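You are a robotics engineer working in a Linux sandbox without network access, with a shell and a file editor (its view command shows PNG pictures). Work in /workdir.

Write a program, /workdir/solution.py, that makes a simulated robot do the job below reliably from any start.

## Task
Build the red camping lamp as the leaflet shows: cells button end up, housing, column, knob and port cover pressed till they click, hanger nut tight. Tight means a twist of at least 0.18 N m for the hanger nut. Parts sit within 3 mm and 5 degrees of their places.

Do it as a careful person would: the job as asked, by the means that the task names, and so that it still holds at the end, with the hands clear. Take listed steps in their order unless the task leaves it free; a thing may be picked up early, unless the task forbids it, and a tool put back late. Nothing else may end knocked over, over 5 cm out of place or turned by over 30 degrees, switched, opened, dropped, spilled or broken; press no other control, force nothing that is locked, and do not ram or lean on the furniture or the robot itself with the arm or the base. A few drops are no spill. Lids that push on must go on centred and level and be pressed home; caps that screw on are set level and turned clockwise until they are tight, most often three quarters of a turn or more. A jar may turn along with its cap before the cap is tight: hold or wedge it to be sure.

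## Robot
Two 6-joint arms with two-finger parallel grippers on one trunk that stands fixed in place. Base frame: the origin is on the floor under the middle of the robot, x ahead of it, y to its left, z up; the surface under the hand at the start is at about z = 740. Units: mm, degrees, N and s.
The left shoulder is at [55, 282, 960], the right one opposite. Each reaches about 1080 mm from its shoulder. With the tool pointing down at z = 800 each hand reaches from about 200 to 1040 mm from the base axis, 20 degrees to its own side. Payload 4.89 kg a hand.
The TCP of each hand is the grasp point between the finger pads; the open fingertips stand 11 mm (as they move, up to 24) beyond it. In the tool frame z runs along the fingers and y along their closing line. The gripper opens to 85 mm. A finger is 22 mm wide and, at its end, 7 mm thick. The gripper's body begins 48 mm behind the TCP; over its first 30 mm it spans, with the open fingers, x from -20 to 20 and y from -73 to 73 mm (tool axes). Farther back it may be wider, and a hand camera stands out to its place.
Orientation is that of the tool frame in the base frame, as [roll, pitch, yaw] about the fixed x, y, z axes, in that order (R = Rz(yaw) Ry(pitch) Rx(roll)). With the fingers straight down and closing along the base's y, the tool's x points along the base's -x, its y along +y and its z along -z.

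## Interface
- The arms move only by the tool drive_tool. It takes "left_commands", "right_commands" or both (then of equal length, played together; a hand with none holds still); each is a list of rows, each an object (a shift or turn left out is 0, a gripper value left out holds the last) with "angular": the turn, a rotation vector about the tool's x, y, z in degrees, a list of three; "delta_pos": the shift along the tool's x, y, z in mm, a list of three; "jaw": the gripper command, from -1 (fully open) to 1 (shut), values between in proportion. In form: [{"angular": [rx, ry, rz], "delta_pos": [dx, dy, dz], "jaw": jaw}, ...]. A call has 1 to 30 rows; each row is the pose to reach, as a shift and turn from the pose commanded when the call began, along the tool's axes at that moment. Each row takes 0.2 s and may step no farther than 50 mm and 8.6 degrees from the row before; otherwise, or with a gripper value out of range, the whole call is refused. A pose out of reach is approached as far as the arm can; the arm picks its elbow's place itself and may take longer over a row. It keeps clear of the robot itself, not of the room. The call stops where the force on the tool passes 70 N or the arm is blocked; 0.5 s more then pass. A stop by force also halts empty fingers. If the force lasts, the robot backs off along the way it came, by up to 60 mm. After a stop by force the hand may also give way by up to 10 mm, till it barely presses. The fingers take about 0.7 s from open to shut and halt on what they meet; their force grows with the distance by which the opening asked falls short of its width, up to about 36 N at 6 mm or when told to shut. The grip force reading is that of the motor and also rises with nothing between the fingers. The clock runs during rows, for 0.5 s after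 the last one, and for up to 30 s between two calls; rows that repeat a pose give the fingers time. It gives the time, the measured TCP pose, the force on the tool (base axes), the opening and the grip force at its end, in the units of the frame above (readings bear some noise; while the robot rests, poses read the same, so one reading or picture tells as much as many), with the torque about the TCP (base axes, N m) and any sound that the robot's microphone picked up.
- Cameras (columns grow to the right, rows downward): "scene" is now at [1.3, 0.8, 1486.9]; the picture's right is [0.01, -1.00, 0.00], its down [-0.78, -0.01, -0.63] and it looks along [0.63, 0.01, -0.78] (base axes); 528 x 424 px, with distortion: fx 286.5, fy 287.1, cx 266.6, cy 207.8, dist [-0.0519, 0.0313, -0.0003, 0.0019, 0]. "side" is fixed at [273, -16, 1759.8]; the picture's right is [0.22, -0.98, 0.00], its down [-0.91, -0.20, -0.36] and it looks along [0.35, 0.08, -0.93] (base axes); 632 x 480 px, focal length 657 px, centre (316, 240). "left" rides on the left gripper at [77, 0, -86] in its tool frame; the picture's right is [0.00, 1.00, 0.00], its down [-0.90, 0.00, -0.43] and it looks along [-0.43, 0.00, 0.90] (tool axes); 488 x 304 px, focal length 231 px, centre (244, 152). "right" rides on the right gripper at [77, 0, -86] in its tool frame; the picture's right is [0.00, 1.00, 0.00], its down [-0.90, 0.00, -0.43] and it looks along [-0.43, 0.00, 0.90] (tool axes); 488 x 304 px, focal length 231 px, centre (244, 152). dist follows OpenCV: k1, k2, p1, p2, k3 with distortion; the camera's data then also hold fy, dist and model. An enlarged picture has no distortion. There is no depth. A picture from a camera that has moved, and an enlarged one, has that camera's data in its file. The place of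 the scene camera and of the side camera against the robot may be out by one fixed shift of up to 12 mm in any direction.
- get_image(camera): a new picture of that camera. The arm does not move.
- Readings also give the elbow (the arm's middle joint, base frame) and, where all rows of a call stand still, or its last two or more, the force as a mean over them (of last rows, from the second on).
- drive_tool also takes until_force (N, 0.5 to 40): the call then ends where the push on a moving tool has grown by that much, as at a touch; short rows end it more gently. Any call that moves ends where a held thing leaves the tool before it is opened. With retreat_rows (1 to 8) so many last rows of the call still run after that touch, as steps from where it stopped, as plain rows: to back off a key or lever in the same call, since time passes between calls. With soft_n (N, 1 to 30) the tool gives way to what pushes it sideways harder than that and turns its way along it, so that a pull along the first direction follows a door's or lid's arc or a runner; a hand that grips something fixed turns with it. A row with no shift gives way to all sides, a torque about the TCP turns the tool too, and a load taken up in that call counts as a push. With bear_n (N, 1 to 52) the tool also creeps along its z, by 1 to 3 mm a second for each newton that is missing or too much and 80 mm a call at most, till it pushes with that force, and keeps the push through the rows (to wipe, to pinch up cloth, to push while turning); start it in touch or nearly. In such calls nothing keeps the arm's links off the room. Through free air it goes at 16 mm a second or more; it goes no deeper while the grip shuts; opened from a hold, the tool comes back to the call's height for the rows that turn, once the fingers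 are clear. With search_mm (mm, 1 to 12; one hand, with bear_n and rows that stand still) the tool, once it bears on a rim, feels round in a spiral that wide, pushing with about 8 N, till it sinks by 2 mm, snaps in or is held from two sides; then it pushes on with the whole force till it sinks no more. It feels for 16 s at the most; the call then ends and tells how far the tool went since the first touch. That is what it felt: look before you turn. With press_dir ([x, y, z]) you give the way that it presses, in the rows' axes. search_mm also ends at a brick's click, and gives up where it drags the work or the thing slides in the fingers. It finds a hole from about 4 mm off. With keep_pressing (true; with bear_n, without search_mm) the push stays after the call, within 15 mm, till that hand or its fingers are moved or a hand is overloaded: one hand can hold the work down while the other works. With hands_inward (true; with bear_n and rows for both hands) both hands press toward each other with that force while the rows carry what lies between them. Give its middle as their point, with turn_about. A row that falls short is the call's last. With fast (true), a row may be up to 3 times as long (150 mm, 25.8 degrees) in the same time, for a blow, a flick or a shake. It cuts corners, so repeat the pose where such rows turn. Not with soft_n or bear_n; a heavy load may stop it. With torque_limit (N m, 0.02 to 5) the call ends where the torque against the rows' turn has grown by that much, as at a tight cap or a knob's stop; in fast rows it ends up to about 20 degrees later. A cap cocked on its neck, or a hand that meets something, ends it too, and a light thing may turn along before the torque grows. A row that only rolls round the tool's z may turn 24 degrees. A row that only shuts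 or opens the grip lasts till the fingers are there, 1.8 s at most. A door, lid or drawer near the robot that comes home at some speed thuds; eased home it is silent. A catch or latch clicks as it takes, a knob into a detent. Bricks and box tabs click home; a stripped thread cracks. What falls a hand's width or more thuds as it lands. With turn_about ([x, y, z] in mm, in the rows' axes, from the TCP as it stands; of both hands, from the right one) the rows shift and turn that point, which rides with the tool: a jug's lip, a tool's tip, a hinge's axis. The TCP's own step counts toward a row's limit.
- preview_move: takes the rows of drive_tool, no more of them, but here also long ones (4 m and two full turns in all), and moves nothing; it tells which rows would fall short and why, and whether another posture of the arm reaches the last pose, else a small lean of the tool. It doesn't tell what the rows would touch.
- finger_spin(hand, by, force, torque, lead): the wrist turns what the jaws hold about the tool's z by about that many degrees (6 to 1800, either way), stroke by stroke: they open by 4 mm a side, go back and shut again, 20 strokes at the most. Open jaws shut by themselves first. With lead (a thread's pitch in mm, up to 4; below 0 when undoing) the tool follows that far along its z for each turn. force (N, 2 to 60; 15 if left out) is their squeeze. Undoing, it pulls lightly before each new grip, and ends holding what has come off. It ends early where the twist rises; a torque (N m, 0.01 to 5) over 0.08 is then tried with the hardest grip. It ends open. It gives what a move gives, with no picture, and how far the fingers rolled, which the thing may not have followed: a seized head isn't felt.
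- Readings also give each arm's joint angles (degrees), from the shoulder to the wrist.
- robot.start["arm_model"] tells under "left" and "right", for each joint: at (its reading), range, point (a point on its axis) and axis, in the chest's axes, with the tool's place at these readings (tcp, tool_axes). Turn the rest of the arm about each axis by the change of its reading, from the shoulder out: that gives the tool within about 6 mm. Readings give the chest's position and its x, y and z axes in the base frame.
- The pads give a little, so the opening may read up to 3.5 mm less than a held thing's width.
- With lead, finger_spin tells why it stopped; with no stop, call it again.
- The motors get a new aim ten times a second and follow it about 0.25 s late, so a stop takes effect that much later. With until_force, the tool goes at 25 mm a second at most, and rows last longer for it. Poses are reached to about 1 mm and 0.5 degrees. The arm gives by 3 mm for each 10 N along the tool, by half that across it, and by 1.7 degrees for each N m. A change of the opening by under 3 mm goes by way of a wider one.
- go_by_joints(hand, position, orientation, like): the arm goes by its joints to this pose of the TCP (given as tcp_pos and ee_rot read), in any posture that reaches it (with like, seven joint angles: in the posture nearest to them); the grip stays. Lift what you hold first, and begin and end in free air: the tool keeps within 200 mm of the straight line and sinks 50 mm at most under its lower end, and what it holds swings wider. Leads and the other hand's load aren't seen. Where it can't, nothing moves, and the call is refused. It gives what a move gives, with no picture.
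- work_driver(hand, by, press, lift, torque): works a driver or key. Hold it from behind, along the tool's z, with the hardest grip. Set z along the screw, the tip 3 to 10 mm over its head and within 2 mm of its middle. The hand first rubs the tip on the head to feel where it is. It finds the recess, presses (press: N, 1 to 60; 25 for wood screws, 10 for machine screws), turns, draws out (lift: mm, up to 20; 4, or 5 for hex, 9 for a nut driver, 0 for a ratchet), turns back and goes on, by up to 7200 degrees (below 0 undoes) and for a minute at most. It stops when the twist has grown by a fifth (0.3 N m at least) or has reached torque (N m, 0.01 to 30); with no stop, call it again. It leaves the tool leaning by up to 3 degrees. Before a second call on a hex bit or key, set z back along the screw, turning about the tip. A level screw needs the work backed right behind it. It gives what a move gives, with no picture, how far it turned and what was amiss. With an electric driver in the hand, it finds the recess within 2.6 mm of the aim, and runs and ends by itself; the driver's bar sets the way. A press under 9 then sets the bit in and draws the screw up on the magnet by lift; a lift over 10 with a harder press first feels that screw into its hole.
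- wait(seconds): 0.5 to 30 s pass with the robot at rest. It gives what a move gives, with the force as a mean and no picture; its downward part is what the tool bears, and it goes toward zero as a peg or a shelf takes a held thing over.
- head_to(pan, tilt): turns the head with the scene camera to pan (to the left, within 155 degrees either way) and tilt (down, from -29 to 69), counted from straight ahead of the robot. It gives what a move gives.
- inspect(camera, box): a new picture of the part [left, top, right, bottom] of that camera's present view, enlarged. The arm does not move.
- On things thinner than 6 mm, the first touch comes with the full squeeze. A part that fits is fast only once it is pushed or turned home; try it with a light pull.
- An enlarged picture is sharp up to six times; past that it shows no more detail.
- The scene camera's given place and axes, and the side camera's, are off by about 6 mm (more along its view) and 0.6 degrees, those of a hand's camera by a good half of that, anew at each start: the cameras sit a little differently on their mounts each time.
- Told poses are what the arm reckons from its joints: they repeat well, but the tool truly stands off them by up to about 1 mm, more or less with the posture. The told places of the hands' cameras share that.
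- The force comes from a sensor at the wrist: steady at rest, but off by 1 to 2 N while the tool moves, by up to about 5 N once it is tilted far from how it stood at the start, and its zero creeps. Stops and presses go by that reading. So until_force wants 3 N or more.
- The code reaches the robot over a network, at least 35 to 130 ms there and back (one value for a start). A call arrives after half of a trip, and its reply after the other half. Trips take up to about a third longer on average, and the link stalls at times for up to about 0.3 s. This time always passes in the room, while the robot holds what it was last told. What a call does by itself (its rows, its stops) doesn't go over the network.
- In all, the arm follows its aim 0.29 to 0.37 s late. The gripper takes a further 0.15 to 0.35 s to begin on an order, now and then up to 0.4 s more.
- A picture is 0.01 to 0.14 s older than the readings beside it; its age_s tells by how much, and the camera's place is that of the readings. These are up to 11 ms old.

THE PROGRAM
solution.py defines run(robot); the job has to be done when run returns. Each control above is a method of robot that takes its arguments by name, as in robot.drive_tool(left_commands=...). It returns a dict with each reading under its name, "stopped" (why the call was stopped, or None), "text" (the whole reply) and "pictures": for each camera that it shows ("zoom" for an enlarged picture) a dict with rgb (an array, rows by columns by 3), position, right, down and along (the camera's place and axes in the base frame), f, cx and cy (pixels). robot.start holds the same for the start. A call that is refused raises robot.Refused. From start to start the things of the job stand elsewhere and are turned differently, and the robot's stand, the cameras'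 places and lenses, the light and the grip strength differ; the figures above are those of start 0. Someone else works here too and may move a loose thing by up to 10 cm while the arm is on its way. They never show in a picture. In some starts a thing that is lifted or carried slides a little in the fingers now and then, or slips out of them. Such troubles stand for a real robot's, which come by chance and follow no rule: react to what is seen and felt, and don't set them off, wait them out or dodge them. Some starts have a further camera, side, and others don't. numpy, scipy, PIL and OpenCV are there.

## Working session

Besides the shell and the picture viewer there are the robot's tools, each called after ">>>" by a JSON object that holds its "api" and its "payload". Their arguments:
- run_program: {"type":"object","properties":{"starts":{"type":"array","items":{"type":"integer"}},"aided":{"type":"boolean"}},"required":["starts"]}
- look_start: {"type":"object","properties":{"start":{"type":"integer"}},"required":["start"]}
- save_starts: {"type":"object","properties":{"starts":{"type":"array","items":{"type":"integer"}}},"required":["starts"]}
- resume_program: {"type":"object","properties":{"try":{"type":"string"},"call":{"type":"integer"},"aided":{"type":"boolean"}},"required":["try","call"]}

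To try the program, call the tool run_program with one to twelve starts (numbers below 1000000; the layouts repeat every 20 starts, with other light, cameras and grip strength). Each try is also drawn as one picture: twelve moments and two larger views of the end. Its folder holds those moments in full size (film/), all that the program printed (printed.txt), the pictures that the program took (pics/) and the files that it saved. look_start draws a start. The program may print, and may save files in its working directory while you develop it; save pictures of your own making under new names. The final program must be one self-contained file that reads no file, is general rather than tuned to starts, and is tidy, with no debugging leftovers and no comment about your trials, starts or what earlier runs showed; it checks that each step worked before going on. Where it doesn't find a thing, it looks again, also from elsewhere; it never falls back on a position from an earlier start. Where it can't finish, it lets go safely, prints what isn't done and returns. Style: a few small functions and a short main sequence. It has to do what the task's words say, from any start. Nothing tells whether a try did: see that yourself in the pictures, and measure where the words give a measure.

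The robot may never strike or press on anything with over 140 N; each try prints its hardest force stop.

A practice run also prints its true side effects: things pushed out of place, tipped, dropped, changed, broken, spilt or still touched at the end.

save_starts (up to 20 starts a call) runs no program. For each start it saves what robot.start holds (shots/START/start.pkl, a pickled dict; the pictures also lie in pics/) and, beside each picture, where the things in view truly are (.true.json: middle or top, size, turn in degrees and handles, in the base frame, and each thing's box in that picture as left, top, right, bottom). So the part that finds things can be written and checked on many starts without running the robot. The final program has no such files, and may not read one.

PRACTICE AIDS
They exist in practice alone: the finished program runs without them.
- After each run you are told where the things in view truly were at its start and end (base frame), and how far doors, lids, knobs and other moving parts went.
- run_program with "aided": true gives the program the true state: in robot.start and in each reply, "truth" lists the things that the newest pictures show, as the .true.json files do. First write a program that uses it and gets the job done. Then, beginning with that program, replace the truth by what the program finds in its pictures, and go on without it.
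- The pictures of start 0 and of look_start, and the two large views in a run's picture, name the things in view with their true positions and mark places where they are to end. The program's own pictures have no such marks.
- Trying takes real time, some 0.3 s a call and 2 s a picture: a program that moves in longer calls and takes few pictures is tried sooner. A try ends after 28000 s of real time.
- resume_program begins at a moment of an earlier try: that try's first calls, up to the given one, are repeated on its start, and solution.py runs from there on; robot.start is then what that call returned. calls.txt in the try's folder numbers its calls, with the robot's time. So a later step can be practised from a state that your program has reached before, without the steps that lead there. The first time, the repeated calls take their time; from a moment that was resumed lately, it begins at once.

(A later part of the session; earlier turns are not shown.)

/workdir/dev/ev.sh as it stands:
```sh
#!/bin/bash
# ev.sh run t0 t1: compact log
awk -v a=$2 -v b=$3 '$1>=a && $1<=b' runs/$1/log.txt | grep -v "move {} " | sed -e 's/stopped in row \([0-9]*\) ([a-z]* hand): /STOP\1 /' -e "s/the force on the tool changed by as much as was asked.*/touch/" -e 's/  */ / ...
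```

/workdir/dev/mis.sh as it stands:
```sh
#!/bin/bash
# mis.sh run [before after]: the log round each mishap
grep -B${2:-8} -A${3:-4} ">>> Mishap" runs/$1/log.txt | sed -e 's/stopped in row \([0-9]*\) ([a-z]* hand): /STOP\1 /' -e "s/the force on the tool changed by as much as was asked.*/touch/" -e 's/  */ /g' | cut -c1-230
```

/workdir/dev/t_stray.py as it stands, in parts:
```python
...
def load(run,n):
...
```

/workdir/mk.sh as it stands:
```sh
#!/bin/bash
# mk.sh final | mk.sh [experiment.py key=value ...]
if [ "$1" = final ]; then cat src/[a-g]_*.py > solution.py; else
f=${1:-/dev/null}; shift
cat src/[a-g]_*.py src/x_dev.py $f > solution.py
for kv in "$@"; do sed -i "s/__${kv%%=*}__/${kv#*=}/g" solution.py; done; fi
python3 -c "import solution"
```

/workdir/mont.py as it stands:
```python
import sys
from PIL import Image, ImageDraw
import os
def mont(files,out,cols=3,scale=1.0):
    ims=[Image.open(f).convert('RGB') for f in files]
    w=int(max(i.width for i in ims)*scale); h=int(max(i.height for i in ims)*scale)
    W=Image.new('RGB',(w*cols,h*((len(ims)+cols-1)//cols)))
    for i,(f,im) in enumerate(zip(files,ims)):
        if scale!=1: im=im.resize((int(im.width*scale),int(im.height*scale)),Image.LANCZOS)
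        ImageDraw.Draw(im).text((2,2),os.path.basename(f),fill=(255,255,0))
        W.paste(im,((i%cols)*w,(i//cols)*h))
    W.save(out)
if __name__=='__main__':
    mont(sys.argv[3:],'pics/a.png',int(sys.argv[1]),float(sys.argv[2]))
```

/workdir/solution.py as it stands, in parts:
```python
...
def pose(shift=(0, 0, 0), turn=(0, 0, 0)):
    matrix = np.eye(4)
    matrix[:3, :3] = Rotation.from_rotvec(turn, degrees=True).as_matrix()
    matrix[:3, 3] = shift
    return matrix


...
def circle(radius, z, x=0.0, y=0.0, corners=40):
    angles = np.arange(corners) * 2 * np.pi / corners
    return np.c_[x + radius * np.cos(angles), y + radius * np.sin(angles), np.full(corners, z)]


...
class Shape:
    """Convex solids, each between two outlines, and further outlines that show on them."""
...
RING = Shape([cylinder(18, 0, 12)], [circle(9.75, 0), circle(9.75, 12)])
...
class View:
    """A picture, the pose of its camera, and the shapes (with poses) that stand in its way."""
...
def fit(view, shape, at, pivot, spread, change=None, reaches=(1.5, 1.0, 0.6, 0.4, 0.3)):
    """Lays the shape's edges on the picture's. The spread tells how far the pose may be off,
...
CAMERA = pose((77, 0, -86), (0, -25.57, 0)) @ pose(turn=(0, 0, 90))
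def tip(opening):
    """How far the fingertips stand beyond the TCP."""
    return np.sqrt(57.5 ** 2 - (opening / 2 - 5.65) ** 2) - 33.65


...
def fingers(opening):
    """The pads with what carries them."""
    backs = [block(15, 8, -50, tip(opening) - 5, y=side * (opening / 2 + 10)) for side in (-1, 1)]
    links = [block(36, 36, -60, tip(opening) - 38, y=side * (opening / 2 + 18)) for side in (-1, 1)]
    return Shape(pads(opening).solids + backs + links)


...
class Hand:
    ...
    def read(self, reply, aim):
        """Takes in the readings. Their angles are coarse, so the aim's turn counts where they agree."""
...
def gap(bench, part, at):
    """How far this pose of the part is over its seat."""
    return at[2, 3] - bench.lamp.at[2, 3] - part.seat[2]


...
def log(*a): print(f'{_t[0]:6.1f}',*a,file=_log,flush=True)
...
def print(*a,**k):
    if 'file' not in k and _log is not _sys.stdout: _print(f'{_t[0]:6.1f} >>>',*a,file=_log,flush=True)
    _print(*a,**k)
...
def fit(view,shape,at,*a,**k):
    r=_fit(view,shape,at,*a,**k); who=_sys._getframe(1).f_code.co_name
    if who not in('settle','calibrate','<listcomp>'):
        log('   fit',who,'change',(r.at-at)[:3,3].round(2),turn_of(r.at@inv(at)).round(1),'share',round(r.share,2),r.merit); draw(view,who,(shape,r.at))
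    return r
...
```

```bash
cd /workdir && bash dev/mis.sh 035_start91 7 1 | cut -c1-210; bash dev/mis.sh 035_start92 9 3 | cut -c1-210;  bash dev/mis.sh 035_start87 2 4 | cut -c1-310
```

```text
 170.1 plan port cover left None w 12.0 d 7.0 lean 0 cost -0.1 at [789. 344. 748.]
 175.1 r move {} [ 401.6 -431.9 997.1] err [ 1.6 -1.9 -2.9] roll -25 F [ 0.1 0.3 -0.2] Mz -0.01 w 39.6 
 176.1 r move {} [ 401.5 -431.8 997.1] err [ 1.5 -1.8 -2.9] roll -25 F [0.4 0.1 0.1] Mz -0.01 w 39.6 
 179.9 recognise port cover [790.77 343.58 740.05] [ -0. -0. 143.4] off [ 1.6 -0.1 0.1] 0.96 215
 186.1 l move {'until_force': 4} [791.3 343.8 773.6] err [ 0.5 0.2 -0.3] roll 41 F [-0.3 -0.4 0.4] Mz 0.01 w 20.8 
 187.7 l set_opening {} [791.3 343.8 773.6] roll 41 F [-0.6 -0.5 0.3] Mz 0.01 w 0.0 
 189.1 l set_opening {} [791.3 343.8 773.6] roll 41 F [-0.4 -0.4 0.4] Mz 0.01 w 20.8 
 189.1 >>> Mishap: the fingers missed the port cover.
 192.7 l move {} [ 468.3 385.1 1038.9] err [-1.7 0.1 -1.1] roll 14 F [-0.1 -0.3 -0.1] Mz 0.0 w 85.2 
--
 238.3 recognise base [681.84 12.12 740.04] [-0. 0. 7.8] off [ 1.6 0.2 -0.5] 0.78 415
 238.3 plan port cover left None w 12.0 d 7.0 lean 0 cost 0.1 at [848. 346. 748.]
 243.9 recognise port cover [851.6 349.87 740.02] [ -0. -0. 140.6] off [3.6 3.7 0. ] 0.63 61
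 243.9 plan port cover left None w 12.0 d 7.0 lean 0 cost -0.2 at [852. 350. 748.]
 249.5 recognise port cover [861.04 357.91 745.95] [ 85.8 -31.9 -31.9] off [9.4 8. 5.9] 0.72 145
 249.5 plan port cover left hand_over w 11.8 d 7.0 lean 0 cost 0.0 at [855. 351. 746.]
 256.9 recognise port cover [845.53 339.62 746.01] [ 38.6 103.5 103.5] off [-15.5 -18.3 0.1] 0.78 159
 256.9 >>> Mishap: the port cover looks different each time.
 292.1 survey leafl[941 -60] base[679 11] stand[653 245] colum[ 654 -144] diffu[ 750 -205] housi[716 466] hood[ 554 -365] nut[ 705 -365] ring[553 -79] knob[ 744 -124] cone[ 663 -264] cover[848 346] stand[ 653 -
--
 322.6 l move {'until_force': 4} [849.3 346.9 764.2] err [ 1. -0.4 4.5] roll 13 F [-0.7 -1. 1. ] Mz 0.01 w 28.0 STOP5 touch
 325.1 l set_opening {} [849.3 346.9 765.4] roll 13 F [-0.8 -1. 0.1] Mz 0.01 w 21.6 
 331.8 l move {} [437.9 -18.3 791. ] err [-0.9 1.5 -1.6] roll 3 F [-0.6 -0.6 0. ] Mz 0.01 w 21.6 
 331.8 fit check_hold change [-0.01 -0.15 0.2 ] [ 0. -0. -0.2] share 0.25 -227
 331.8 fit check_hold change [-0.4 -0.83 1.47] [ 3.4 4.2 -1.9] share 0.37 -111
 334.2 l move {'until_force': 4} [437.9 -18.3 765.6] err [ 0. 0. 34.6] roll 3 F [-0.3 -0.7 1.3] Mz 0.02 w 21.6 STOP9 touch
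 335.6 l set_opening {} [437.8 -18.2 765.6] roll 3 F [-0.4 -0.7 0.5] Mz 0.01 w 31.2 
 337.0 >>> Mishap: the port cover had to be put back on the table.
 340.8 l move {} [ 468.2 383.8 1041.5] err [-1.8 -1.2 1.5] roll 14 F [-0.4 -0.8 0.1] Mz 0.01 w 85.2 
 372.8 lined up diffuser gap 98.7 err [0.14 0.28] hold [ 0.86 0.23 72.51] [ 23.4 -178.2 0.2] lamp [ 546.41 -100.85 741.34] [ -0. -0. -45.4]
 377.5 r move {'until_force': 4} [534.6 -88.1 919.3] err [ 0.2 -0.6 -0.4] roll -8 F [-0.1 0.3 0.3] Mz 0.04 w 52.0 
 379.3 r move {'until_force': 4} [534.9 -88. 904.9] err [ 0.5 -0.5 12.8] roll -8 F [-0.1 0.3 0.4] Mz 0.02 w 52.0 STOP6 touch
 381.2 r press {'bear_n': 10} [534.9 -87.7 904.7] roll -8 F [ 0.1 -0.5 10.9] Mz 0.0 w 52.0 
 398.1 r press {'bear_n': 10, 'search_mm': 3} [534. -94.4 901.3] roll -9 F [-4. 0.1 10.9] Mz -0.1 w 52.0 the right tool went since the first touch: [-0.9, -6.7, -3.4]
 398.1 pressed diffuser gap 1.4
 400.0 r set_opening {} [534. -94.3 901.3] roll -9 F [ 0.3 -0.1 -0.6] Mz 0.02 w 61.6 
 401.7 r move {} [533.8 -95. 959.4] err [-0.2 -0.7 -4.4] roll -9 F [ 0.1 -0.1 -0.4] Mz 0.02 w 61.6 
 401.7 fit mount change [-4.64 -4.34 0.14] [-0.2 0.1 0. ] share 0.99 377
 401.7 >>> Mishap: the diffuser doesn't show in its seat.
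 405.0 r move {} [ 400.7 -430.1 998. ] err [ 0.7 -0.1 -2. ] roll -25 F [ 0.3 0.4 -0.3] Mz 0.02 w 61.6 
 436.1 survey leafl[846 -71] base[ 541 -104] stand[604 146] diffuNone(0.20) hood[ 677 -355] nut[ 710 -495] stand[ 592 -258]
 444.6 recognise base [ 542.18 -103.86 740.12] [ -0. -0. -40.3] off [ 1. 0.3 -1.2] 0.71 420
 251.9 l move {} [769.1 247.1 862.4] err [ 0.3 -3.5 3.5] roll -3 F [ 0.1 -0.2 0. ] Mz 0.02 w 66.7 
 251.9 recognise housing [765.27 289.28 769. ] [90. -0.6 -0.6] off [-3.5 38.7 29. ] 0.14 -204
 251.9 >>> Mishap: the housing is not where it was.
 256.1 l move {} [ 468. 384.7 1038.1] err [-2. -0.3 -1.9] roll 14 F [-0.2 -0.3 0.3] Mz 0.0 w 85.3 
 265.3 l move {} [ 619.9 131.3 1038.7] err [-0.1 1.3 -1.3] roll -15 F [ 0. 0.4 -0.2] Mz 0.0 w 85.3 
 270.5 l move {} [399.7 429.9 997.8] err [-0.3 -0.1 -2.2] roll 25 F [-0.3 -0.2 -0.2] Mz 0.0 w 85.3 
 277.5 r move {} [ 760.3 -386.3 1041.2] err [ 0.3 -1.3 1.2] roll -8 F [-0.3 -0.3 0.4] Mz -0.02 w 85.3 
```

```bash
cd /workdir && for r in 020_start60 023_start64; do grep -B5 -A14 "missed the port" runs/$r/log.txt | grep "recognise port\|until_force\|set_opening\|survey\|plan" | sed -E 's/survey.*(cover[^]]*\]!?).*/survey \1/' | cut -c1-170; done; grep -h "search_mm" runs/0{20,21,23,35}_*/log.txt -A1 | grep -v "^--" | sed 's/  */ /g' | cut -c1-200; python3 mont.py 4 0.7 $(ls runs/035_start91/*rec_cover*) 
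```

```text
 182.0    recognise port cover [696.03 124.66 740.04] [ -0.   -0.  131.3] off [-0.1 -0.9  0. ] 0.95 207
 188.5       l move {'until_force': 4} [696.2 124.8 773.7] err [ 0.2  0.1 -0.2] roll 35 F [-0.5 -0.4  0.9] Mz -0.01 w 20.7 
 189.9       l set_opening {} [696.2 124.8 773.7]  roll 35 F [-0.1 -0.4  0.9] Mz 0.0 w 0.0 
 191.3       l set_opening {} [696.2 124.8 773.7]  roll 35 F [-0.2 -0.2  0.4] Mz 0.0 w 20.7 
 224.4   survey cover[718  41]
 242.2   plan port cover left None w 12.0 lean 0 cost 5.0 at [718.  41. 748.]
 247.2    recognise port cover [718.16  40.42 739.98] [ -0.    0.  131.9] off [ 0.3 -1.  -0. ] 0.97 217
 253.4       l move {'until_force': 4} [718.3  40.3 774. ] err [ 0.1 -0.1  0.2] roll 28 F [-0.2  0.   0.6] Mz -0.01 w 20.7 
 255.0       l set_opening {} [718.3  40.3 774. ]  roll 28 F [-0.1 -0.1  0.3] Mz -0.01 w 12.0 
 175.9    recognise port cover [504.17  26.64 745.27] [ 0.  -0.   6.6] off [-1.5  1.   5.3] 0.91 193
 183.0       l move {'until_force': 4} [503.9  26.4 779.4] err [-0.3 -0.2  0.3] roll -35 F [ 0.2  0.8 -0.1] Mz 0.0 w 20.8 
 184.5       l set_opening {} [504.   26.4 781.4]  roll -35 F [-0.2  1.9  4.3] Mz -0.02 w 0.0 
 186.5       l set_opening {} [504.   26.4 781.6]  roll -35 F [0.2 1.2 0.1] Mz -0.02 w 20.8 
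 218.5   survey cover[503  42]
 231.6   plan port cover left None w 12.0 d 6.0 lean 0 cost 1.2 at [503.  42. 748.]
 243.3    recognise port cover [503.33  33.17 746.13] [   7.2 -123.9 -123.9] off [ 0.4 -9.2  6.1] 0.75 139
 243.3   plan port cover left hand_over w 11.8 d 7.1 lean 0 cost 0.9 at [502.  41. 746.]
 249.8    recognise port cover [503.52  33.74 746.09] [   7.1 -123.9 -123.9] off [ 0.2  0.6 -0. ] 0.74 145
 257.1       l move {'until_force': 4} [503.1  30.  764.9] err [-0.9  0.7 -0.1] roll 55 F [0.3 1.3 0.5] Mz -0.01 w 20.8 
 258.4       l set_opening {} [503.   29.9 765. ]  roll 55 F [0.3 1.4 0.5] Mz -0.02 w 12.0 
 207.2 r press {'bear_n': 10, 'search_mm': 3} [719.6 47.8 818.8] roll 32 F [-3.4 -4.5 8.4] Mz -0.15 w 30.1 the right tool went since the first touch: [0.8, 0.6, -0.5]
 207.2 pressed board gap 0.5
 366.6 l press {'bear_n': 10, 'search_mm': 3} [647.7 17.4 874.3] roll 0 F [ 3.4 -2.3 6.7] Mz 0.01 w 35.9 the left tool went since the first touch: [1.8, 5.6, -0.6]
 366.6 pressed ring gap 20.1
 184.7 r press {'bear_n': 10, 'search_mm': 3} [564.1 -59.3 812.9] roll -66 F [-7.3 -1.3 8.7] Mz 0.17 w 30.0 the right tool went since the first touch: [-0.3, 1.2, -0.3]
 184.7 pressed board gap -0.1
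 448.3 l press {'bear_n': 10, 'search_mm': 3} [718. 38. 796.] roll -28 F [-0.4 -1. 2. ] Mz 0.01 w 12.0 the left tool went since the first touch: [-2.9, 0.9, -6.4] | heard: snap | stopped in row 6 (lef
 448.3 pressed port cover gap 2.0
 398.1 r press {'bear_n': 10, 'search_mm': 3} [534. -94.4 901.3] roll -9 F [-4. 0.1 10.9] Mz -0.1 w 52.0 the right tool went since the first touch: [-0.9, -6.7, -3.4]
 398.1 pressed diffuser gap 1.4
```

View /workdir/pics/a.png

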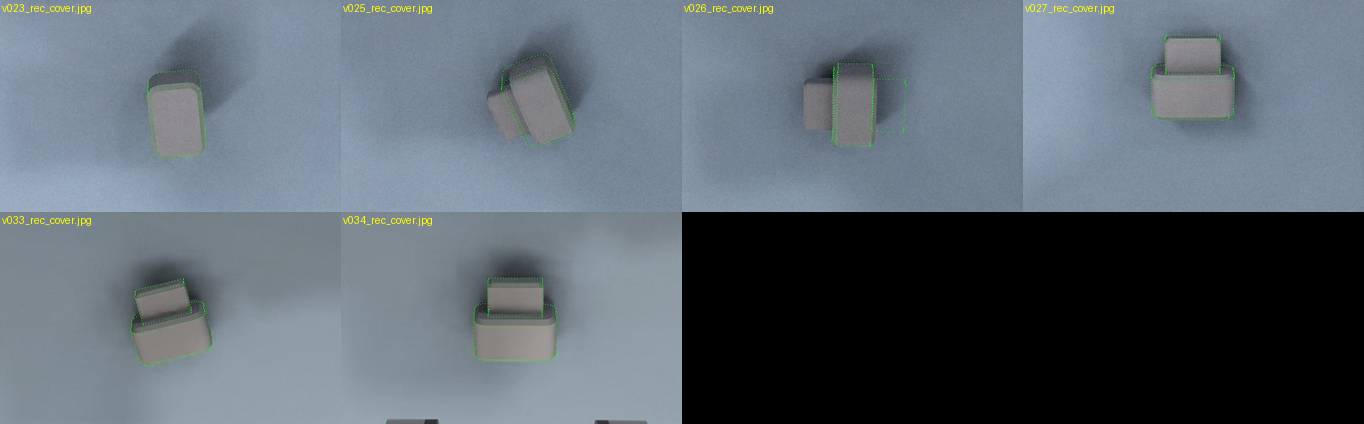

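```bash
cd /workdir && bash dev/ev.sh 035_start92 355 373 xxx; bash dev/ev.sh 035_start84 295 337 xxx; grep -h "lined up \(ring\|diffuser\|cone\|housing\)" runs/035_*/log.txt | cut -c1-120; ls runs/035_start92 | grep -A4 rec_diffuser | head -5;  ls runs/035_start84 | grep -A9 rec_ring | head -12
```

```text
 356.8 recognise diffuser [ 579.97 -441.57 741.34] [-0. 0. -0.] off [-0.5 0.5 1.3] 0.99 342
 361.5 r move {'until_force': 4} [ 580.7 -441.5 813.6] err [0.7 0.1 0.1] roll -2 F [0.4 0.1 0.4] Mz 0.0 w 61.6 
 363.4 r set_opening {} [ 580.8 -441.4 813.9] roll -2 F [-0.2 0.6 2.6] Mz 0.02 w 52.0 
 369.0 fit check_hold change [-0.39 0.49 0.05] [0. 0.3 0. ] share 0.94 313
 369.0 fit check_hold change [-0.41 0.49 0.05] [0. 0.3 0.4] share 0.93 307
 369.0 fit check_lamp change [-0.03 -0. 0.16] [-0. 0. -0.] share 0.73 501
 372.8 lined up diffuser gap 98.7 err [0.14 0.28] hold [ 0.86 0.23 72.51] [ 23.4 -178.2 0.2] lamp [ 546.41 -100.85 741.34] [ -0. -0. -45.4]
 298.9 recognise ring [ 590.67 -497.36 740.17] [ 0. -0. 0.] off [0.8 0.8 0.2] 0.92 236
 302.9 r move {'until_force': 4} [ 587.1 -496.2 766.2] err [ 0.2 0.1 -0.1] roll -8 F [-0.2 0.3 0.1] Mz -0.02 w 45.6 
 304.2 r set_opening {} [ 587. -496.2 766.2] roll -8 F [-0.4 -0.1 -0.2] Mz 0.0 w 35.3 
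 312.3 fit check_hold change [-0.17 0.12 0.51] [0.2 0. 0. ] share 0.98 284
 312.3 fit check_hold change [ 0.46 0.71 -0.09] [ 2.9 -3.6 1.1] share 0.55 32
 314.7 r move {'until_force': 4} [457.5 57.6 766. ] err [ 0.1 -0.1 36.7] roll -7 F [-0.1 -0.1 0.2] Mz -0.02 w 35.3 STOP8 touch
 316.0 r set_opening {} [457.6 57.6 766. ] roll -7 F [-0.3 0.1 0.3] Mz -0.03 w 44.3 
 317.3 plan ring left None w 36.0 d 8.0 lean 0 cost 0.4 at [460. 60. 746.]
 326.3 recognise ring [460.4 60.52 739.99] [-0. -0. -0.] off [ 0.2 0.3 -0. ] 0.81 172
 330.2 l move {'until_force': 4} [460.7 61.1 767.3] err [0.3 0.6 0.8] roll 2 F [ 0.3 -0.3 0.8] Mz 0.0 w 45.1 
 332.2 l set_opening {} [460.6 61. 767.5] roll 2 F [ 0.4 -0.1 0.8] Mz 0.0 w 35.9 
 336.9 fit check_hold change [0.81 0.18 0.16] [-1.4 -3.2 0. ] share 0.8 196
 336.9 fit check_hold change [0.88 0.15 0.22] [-1.5 -3.6 0.2] share 0.82 208
 336.9 fit check_lamp change [-0.01 0. 0.14] [ 0. 0. -0.] share 0.79 525
 253.6   lined up housing gap 51.1 err [-0.04  0.15] hold [ 1.57 -0.02 60.64] [ -46.3 -173.1    0.3] lamp [649.76  -7.3 
 340.7   lined up ring gap 98.9 err [0.03 0.45] hold [-0.72 -0.   27.35] [125.5 125.4   3.7] lamp [649.07  -7.22 740.67]
 422.6   lined up ring gap 99.5 err [-0.26 -0.13] hold [-1.35 -0.04 22.43] [124.7 124.7   5.2] lamp [654.6    3.73 740.3
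 459.0   lined up cone gap 86.9 err [-0.19  0.06] hold [ 0.48 -0.06 23.48] [-142.5 -109.4    0.1] lamp [654.62   3.28 74
 485.9   lined up diffuser gap 99.1 err [-0.13 -0.14] hold [ 1.17 -0.09 71.64] [ 68.9 166.    0.4] lamp [654.89   3.44 7
 260.8   lined up housing gap 50.9 err [ 0.21 -0.48] hold [ 0.06  0.09 60.42] [ -23.7 -178.3    0.2] lamp [660.83 -36.03
 322.9   lined up ring gap 99.0 err [ 0.24 -0.18] hold [-0.14 -0.01 26.36] [  0.  176.4   0.1] lamp [660.63 -35.67 741.0
 351.4   lined up cone gap 87.5 err [-0.12 -0.58] hold [ 0.21  0.04 23.76] [  23.4 -178.3   -0.2] lamp [660.36 -35.83 74
 379.8   lined up diffuser gap 99.8 err [-0.37 -0.62] hold [-0.3  -0.18 71.72] [-68.8 166.    0.2] lamp [660.16 -35.85 7
 325.7   lined up housing gap 50.7 err [ 0.22 -0.51] hold [ 0.69 -0.06 60.8 ] [-127.1 -127.     0.4] lamp [581.07 -44.87
 386.1   lined up ring gap 99.4 err [-0.02 -0.55] hold [-0.75 -0.01 26.53] [-88.3 152.9  -2.9] lamp [580.8  -44.4  741.2
 414.8   lined up cone gap 87.4 err [0.07 0.41] hold [ 0.02 -0.02 23.43] [ -89.9 -155.7    0.1] lamp [580.48 -44.56 741.
 442.6   lined up diffuser gap 99.2 err [-0.12  0.13] hold [-0.71  0.23 72.78] [  23.6 -178.3    0.3] lamp [580.38 -44.5
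 514.1   lined up housing gap 51.0 err [-0.03  0.25] hold [ 0.21 -0.01 61.09] [ 142.5 -109.3   -0.8] lamp [681.83  12.5 
 574.2   lined up ring gap 98.7 err [-0.49  0.1 ] hold [-0.66  0.01 26.3 ] [-45.7 170.6  -1.3] lamp [682.1   12.54 741.6
 603.2   lined up cone gap 87.4 err [ 0.27 -0.44] hold [ 0.11 -0.03 23.66] [   0.1 -179.9    0.1] lamp [681.79  12.54 74
 631.0   lined up diffuser gap 98.9 err [ 0.85 -0.48] hold [ 0.    0.23 71.98] [ 68.8 166.3  -0.4] lamp [681.54  12.28 7
 258.7   lined up housing gap 50.4 err [-0.11  0.09] hold [ 0.09 -0.26 60.97] [  -0.2 -179.7   -0.4] lamp [546.37 -99.54
 317.2   lined up ring gap 99.5 err [-0.09 -0.09] hold [ 0.29 -0.06 26.02] [ 45.6 170.5   1.5] lamp [ 546.06 -100.46  74
 344.8   lined up cone gap 87.5 err [ 0.48 -0.79] hold [ 0.08  0.02 23.42] [  68.7 -166.1   -0.5] lamp [ 546.36 -100.43 
 372.8   lined up diffuser gap 98.7 err [0.14 0.28] hold [ 0.86  0.23 72.51] [  23.4 -178.2    0.2] lamp [ 546.41 -100.8
 249.4   lined up housing gap 50.6 err [-0.49  0.07] hold [ 0.27 -0.07 61.35] [ -46.4 -173.7    0. ] lamp [535.68  68.61
 305.7   lined up ring gap 98.6 err [-0.4   0.22] hold [ 0.01  0.02 26.4 ] [-67.6 163.   -2.4] lamp [535.48  68.31 740.7
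 333.0   lined up cone gap 87.7 err [-0.77 -0.19] hold [ 0.38 -0.   23.23] [  46.6 -173.7   -0.3] lamp [535.4   68.32 74
 361.1   lined up diffuser gap 98.9 err [-0.11  0.61] hold [ 0.43  0.26 72.14] [  -0.1 -179.8    0.4] lamp [535.65  68.2
v059_rec_diffuser.jpg
v060_check_hold.jpg
v061_check_hold.jpg
v062_check_lamp.jpg
v063_mount.jpg
v047_rec_ring.jpg
v048_check_hold.jpg
v049_check_hold.jpg
v050_rec_ring.jpg
v051_check_hold.jpg
v052_check_hold.jpg
v053_check_lamp.jpg
v054_rec_base.jpg
v055_check_hold.jpg
v056_check_hold.jpg
v057_check_lamp.jpg
v058_check_lamp.jpg
```

```bash
cd /workdir && python3 - <<'EOF'
import cv2,numpy as np,os
fs=['runs/035_start84/v048_check_hold.jpg','runs/035_start84/v051_check_hold.jpg']
for r in ('035_start86','035_start99'):
    L=sorted(f for f in os.listdir('runs/'+r) if f.endswith('jpg')); i=[k for k,f in enumerate(L) if 'rec_ring' in f][-1]; fs.append(f'runs/{r}/{L[i+1]}')
ims=[cv2.resize(cv2.imread(f)[:,60:430],None,fx=1.8,fy=1.8,interpolation=cv2.INTER_CUBIC) for f in fs]
cv2.imwrite('pics/a.png',np.vstack([np.hstack(ims[:2]),np.hstack(ims[2:])]))
EOF
grep -h -B4 "lined up ring" runs/0{23,35}_*/log.txt | grep check_hold | cut -c1-120
```

```text
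 408.4    fit check_hold change [0.08 0.08 0.13] [ 0.2 -0.6 -0.1] share 0.94 258
 408.4    fit check_hold change [ 0.62  0.1  -0.18] [ 0.3 -4.8 -0.2] share 0.74 142
 300.7    fit check_hold change [-0.89  0.36  0.28] [ 0.2 -0.3 -0.1] share 0.92 262
 300.7    fit check_hold change [-0.57  0.6  -0.02] [ 2.4 -3.2 -0.8] share 0.84 224
 311.3    fit check_hold change [0.22 0.48 0.29] [ 1.2 -3.7 -0. ] share 0.79 163
 311.3    fit check_hold change [0.21 0.47 0.38] [ 1.3 -3.9 -0.5] share 0.78 160
 309.3    fit check_hold change [0.64 0.01 0.18] [ 1.1 -3.2 -0. ] share 0.81 198
 309.3    fit check_hold change [0.72 0.02 0.26] [ 1.2 -3.7 -0.5] share 0.81 199
 338.6    fit check_hold change [ 0.33 -0.33 -0.07] [-2.4 -3.   0. ] share 0.81 204
 338.6    fit check_hold change [ 0.47 -0.42 -0.1 ] [-2.7 -3.4 -0.5] share 0.78 176
 336.9    fit check_hold change [0.81 0.18 0.16] [-1.4 -3.2  0. ] share 0.8 196
 336.9    fit check_hold change [0.88 0.15 0.22] [-1.5 -3.6  0.2] share 0.82 208
 418.6    fit check_hold change [ 0.2  -0.14 -0.14] [-0.1 -0.2  0. ] share 0.28 -136
 418.6    fit check_hold change [ 0.83 -0.43  4.87] [-0.6 -1.2 -0. ] share 0.75 152
 319.0    fit check_hold change [0.17 0.38 0.15] [ 1.8 -3.2  0. ] share 0.86 209
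 319.0    fit check_hold change [0.18 0.39 0.21] [ 1.8 -3.4  0.1] share 0.84 203
 382.4    fit check_hold change [0.81 0.42 0.11] [ 1.9 -3.4 -0. ] share 0.73 143
 382.4    fit check_hold change [0.94 0.49 0.07] [ 2.  -3.8 -0.4] share 0.74 149
 570.3    fit check_hold change [0.69 0.02 0.13] [ 1.3 -3.3  0. ] share 0.85 219
 570.3    fit check_hold change [0.78 0.06 0.11] [ 1.4 -3.6  0. ] share 0.82 202
 313.5    fit check_hold change [0.33 0.62 0.  ] [ 0.9 -3.5 -0.1] share 0.75 158
 313.5    fit check_hold change [0.4  0.62 0.1 ] [ 0.8 -4.  -0.6] share 0.76 159
 302.2    fit check_hold change [0.28 0.54 0.14] [ 2.3 -3.1 -0. ] share 0.8 177
 302.2    fit check_hold change [0.3  0.56 0.18] [ 2.5 -3.2 -0.6] share 0.79 168
```

View /workdir/pics/a.png

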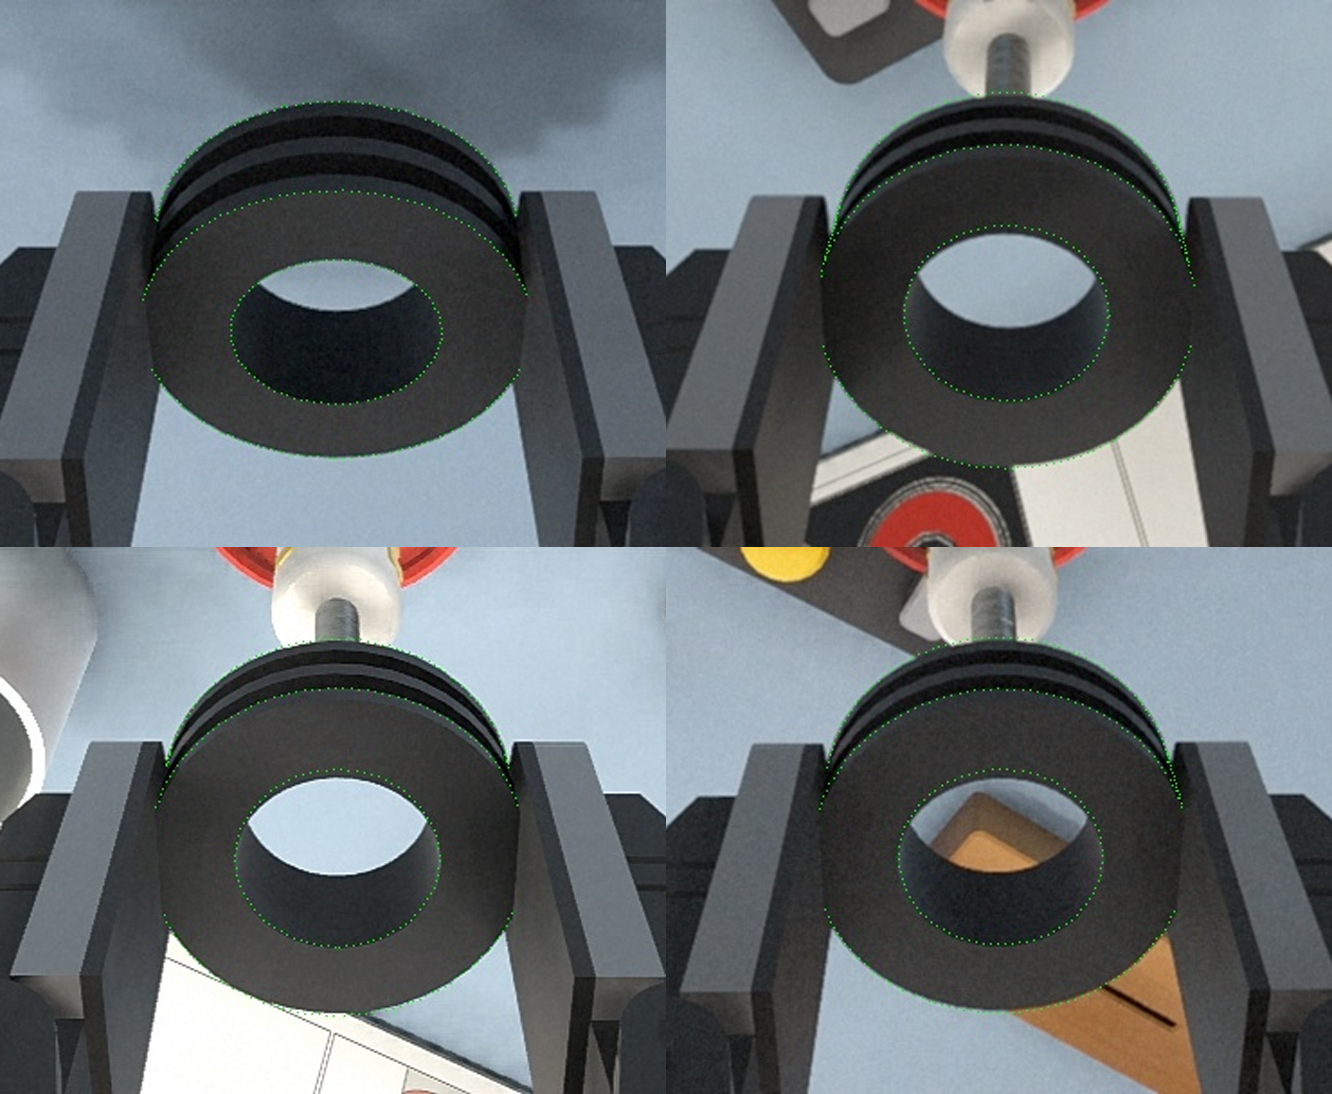

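```bash
cd /workdir && head -12 runs/035_start84/calls.txt | cut -c1-200; ls runs/035_start84/pics | head -4; cat runs/035_start84/pics/$(ls runs/035_start84/pics | grep zoom.*json | head -1); grep calibrate runs/035_start84/log.txt; ls dev
```

```text
1 3.1 s drive_tool
2 3.2 s inspect
3 3.5 s inspect
4 6.1 s drive_tool
5 6.2 s inspect
6 6.6 s inspect
7 8.5 s drive_tool
8 8.6 s inspect
9 10.8 s drive_tool
10 10.9 s inspect
11 13.0 s drive_tool
12 13.1 s inspect
000_left.json
000_left.png
000_right.json
000_right.png
{"position": [322.4, 428.5, 1086.7], "right": [-0.0007, 1.0, 0.0003], "down": [0.9034, 0.0005, 0.4288], "along": [0.4288, 0.0005, -0.9034], "f": 314.1, "cx": 244.7, "cy": 97.4, "age_s": 0.102}   3.1    calibrate left [0.57 2.34 4.33] [-0.  -0.  -0.2]
   6.1    calibrate right [ 0.93 -1.42 -1.6 ] [ 0.2  0.6 -0. ]
allfake.sh
base.py
base_fit.json
c1.py
c2.py
c3.py
c4.py
c5.py
c6.py
c7.py
data.py
e1.py
e10.py
e11.py
e12.py
e2.py
e3.py
e5.py
e6.py
e7.py
e8.py
e9.py
ed.py
ev.sh
fake.py
geo.py
m1.py
m2.py
m3.py
m4.py
m5.py
mis.sh
p1.py
p2.py
p3.py
p4.py
p5.py
sets.pkl
sum.py
t_board.py
t_cal.py
t_edge.py
t_edge2.py
t_fake.py
t_old.py
t_reach.py
t_show.py
t_stray.py
t_surv.py
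t_surv2.py
t_wall.py
```

```bash
cd /workdir && ls runs/035_start84/pics | sed -n '9,14p'; cat > dev/t_hold.py <<'EOF'
import sys,re,glob,json,cv2,collections; sys.path[:0]=['/workdir','/workdir/dev']
import solution as S, numpy as np
np.set_printoptions(suppress=True,linewidth=200)
def nums(s): return [float(x) for x in re.findall(r'-?\d+\.?\d*(?:e[-+]?\d+)?',s)]
def cases(pat):
  for r in sorted(glob.glob('/workdir/runs/'+pat)):
    L=open(r+'/log.txt').read().split('\n'); mounts={}
    calls=[(int(l.split()[0]),float(l.split()[1])) for l in open(r+'/calls.txt') if 'inspect' in l]
    for i,l in enumerate(L):
        if 'calibrate' in l: v=nums(l[7:]); mounts[l.split()[2][0]]=S.CAMERA@S.pose(v[:3],v[3:6])
        m=re.search(r'lined up (.*) gap.*hold (.*) lamp',l)
        if not m: continue
        v=nums(m[2]); t=float([x for x in L[:i] if 'check_hold' in x][-1][:6]); so=[x for x in L[:i] if 'set_opening' in x and 'w ' in x]
        nxt=next(x for x in L[i:] if 'until_force' in x); side=nxt.split()[1]; w=float(re.search(r' w (\S+)',nxt)[1])
        n=next(c for c,tt in calls if tt>=t-.05); f=glob.glob(f'{r}/pics/{n:03d}_*.png')[0]
        p=json.load(open(f[:-3]+'json')); p['rgb']=cv2.imread(f)[...,::-1]
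        yield r.split('/')[-1],m[1],S.pose(v[:3],v[3:6]),S.View(p,mounts[side],[(S.fingers(w),np.eye(4))]),w
if __name__=='__main__':
  d=collections.defaultdict(list)
  for r,n,h,view,w in cases('0[23][135]_*'): d[n].append([*h[:3,3],*np.degrees(h[:2,2])])
  for n,v in d.items(): print(f'{n:12}',len(v),'median',np.median(v,0).round(2),'mad',(1.48*np.median(np.abs(v-np.median(v,0)),0)).round(2))
EOF
./mk.sh final; python3 dev/t_hold.py
```

```text
002_zoom.json
002_zoom.png
003_zoom.json
003_zoom.png
006_zoom.json
006_zoom.pngTraceback (most recent call last):
  File "/workdir/dev/t_hold.py", line 20, in <module>
    for r,n,h,view,w in cases('0[23][135]_*'): d[n].append([*h[:3,3],*np.degrees(h[:2,2])])
                        ~~~~~^^^^^^^^^^^^^^^^
  File "/workdir/dev/t_hold.py", line 17, in cases
    yield r.split('/')[-1],m[1],S.pose(v[:3],v[3:6]),S.View(p,mounts[side],[(S.fingers(w),np.eye(4))]),w
                                                              ~~~~~~^^^^^^
KeyError: 'l'
```

```bash
cd /workdir && ls runs/035_start84/pics/*.png | wc -l; grep -c inspect runs/035_start84/calls.txt; ls runs/035_start84/pics/*.png | xargs -n1 basename | cut -c1-3 | tr '\n' ' ' | cut -c1-400; echo; grep inspect runs/035_start84/calls.txt | cut -d' ' -f1 | tr '\n' ' ' | cut -c1-400
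```

```text
112
108
000 000 000 000 002 003 006 007 009 011 014 016 018 021 025 027 030 032 034 037 040 044 052 054 055 065 067 075 077 078 088 092 100 102 112 114 115 124 128 135 138 139 148 152 159 161 162 171 174 182 184 185 194 198 205 207 208 216 219 226 233 240 241 250 252 254 256 258 260 264 266 268 270 272 274 277 280 281 286 290 293 301 302 307 310 312 319 320 329 331 341 343 345 347 349 351 355 357 359 361 

2 3 5 6 8 10 12 14 16 18 21 23 25 27 29 31 33 36 42 44 45 53 55 61 63 64 72 75 81 83 91 93 94 102 105 111 113 114 122 125 131 133 134 142 145 152 154 155 163 166 172 174 175 183 185 192 198 204 205 213 215 217 219 221 223 226 228 230 232 234 236 238 241 242 247 250 253 260 261 266 269 271 277 278 287 289 298 300 302 304 306 308 311 313 315 317 319 321 324 325 328 334 335 343 345 353 354 458 
```

```bash
cd /workdir && python3 - <<'EOF'
s=open('dev/t_hold.py').read()
s=s.replace("n=next(c for c,tt in calls if tt>=t-.05); f=glob.glob(f'{r}/pics/{n:03d}_*.png')[0]","n=next(k for k,(c,tt) in enumerate(calls) if tt>=t-.05); f=sorted(glob.glob(f'{r}/pics/*_zoom.png'))[n]").replace("0[23][135]_*","035_*")
open('dev/t_hold.py','w').write(s)
EOF
python3 dev/t_hold.py
cat > dev/t_ring.py <<'EOF'
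import sys; sys.path[:0]=['/workdir','/workdir/dev']
import solution as S, numpy as np, t_hold as H
C=[c for c in H.cases('035_*') if c[1]=='ring']
for name,zs in dict(none=(),top=(9.9,),sym=(2.1,9.9),all=(2.1,4.95,7.05,9.9),all2=(2,5,7,10),all3=(2.4,4.8,7.2,9.6)).items():
    sh=S.Shape(S.RING.solids,S.RING.marks[:2]+[S.circle(18,z) for z in zs]); out=[]
    for r,n,h,view,w in C:
        if h[2,3]<25: continue
        at=S.pose((0,0,26.3),(0,180,0)); pivot=S.pose((0,0,S.tip(w)-5))
        f=S.fit(view,sh,at,pivot,(0.4, 0.3, 0.5, 0.3, 0.5, 0.5)); out.append(f"{f.at[0,3]:5.2f} {f.at[2,3]:5.1f} {np.degrees(f.at[0,2]):4.1f} {f.share:.2f}")
    print(f'{name:5}',' | '.join(out))
EOF
python3 dev/t_ring.py
```

```text
first cell   6 median [-0.02  0.12 71.12  0.16 -0.12] mad [0.37 0.39 0.31 0.13 0.4 ]
second cell  6 median [ 0.46 -0.05 71.31 -0.18  0.05] mad [0.18 0.44 0.55 0.23 0.43]
board        6 median [-2.76  0.   62.88 -0.31 -0.01] mad [0.26 0.07 0.22 0.07 0.1 ]
port cover   6 median [ 0.44  0.   33.52  0.05 -0.11] mad [0.55 0.02 0.61 0.15 0.09]
knob         6 median [ 0.54 -0.02 30.45 -0.94  0.02] mad [0.07 0.01 0.26 0.27 0.09]
housing      6 median [ 0.24 -0.04 60.88 -0.35  0.04] mad [0.24 0.04 0.33 0.27 0.05]
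column       6 median [ 0.26  0.16 81.6   0.01 -0.13] mad [0.68 0.25 0.66 0.31 0.31]
ring         7 median [-0.66 -0.01 26.36  3.63  0.04] mad [0.77 0.03 0.25 0.22 0.06]
cone         6 median [ 0.16 -0.01 23.46 -0.21  0.12] mad [0.16 0.04 0.18 0.06 0.11]
diffuser     6 median [ 0.22  0.23 72.06 -0.09 -0.19] mad [0.86 0.02 0.56 0.19 0.1 ]
hood         6 median [-0.29 -0.01 21.03  0.01  0.01] mad [0.19 0.01 0.1  0.16 0.12]
nut          6 median [ 0.04 -0.   25.9  -0.09  0.07] mad [0.22 0.02 0.36 0.14 0.09]
none  -0.28  27.0  0.0 0.95 | -0.21  26.3  3.7 0.86 | -0.73  26.4  3.9 0.73 | -0.68  26.1  3.5 0.86 |  0.74  25.8  0.1 0.88 | -0.06  26.4  3.9 0.82
top   -0.26  27.0  0.1 0.94 |  0.20  26.0  0.1 0.93 | -0.37  26.1  0.3 0.89 | -0.34  25.9  0.0 0.97 |  0.74  25.8  0.0 0.89 |  0.39  26.0  0.3 0.89
sym   -0.22  26.9  0.0 0.92 |  0.24  25.9  0.1 0.92 | -0.33  26.1  0.2 0.88 | -0.30  25.8 -0.0 0.94 |  0.78  25.8 -0.0 0.88 |  0.43  25.9  0.3 0.86
all   -0.18  26.9 -0.0 0.93 |  0.26  25.9  0.1 0.93 | -0.28  26.0  0.2 0.90 | -0.27  25.8 -0.0 0.95 |  0.80  25.7 -0.0 0.91 |  0.46  25.9  0.2 0.88
all2  -0.21  26.9  0.0 0.92 |  0.22  25.9  0.2 0.94 | -0.33  26.1  0.3 0.90 | -0.30  25.8  0.0 0.95 |  0.75  25.8  0.0 0.90 |  0.42  26.0  0.3 0.88
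all3  -0.13  26.8 -0.2 0.93 |  0.26  25.9  0.0 0.93 | -0.23  26.0  0.1 0.89 | -0.23  25.8 -0.1 0.95 |  0.79  25.8 -0.1 0.90 |  0.49  25.9  0.1 0.89
```

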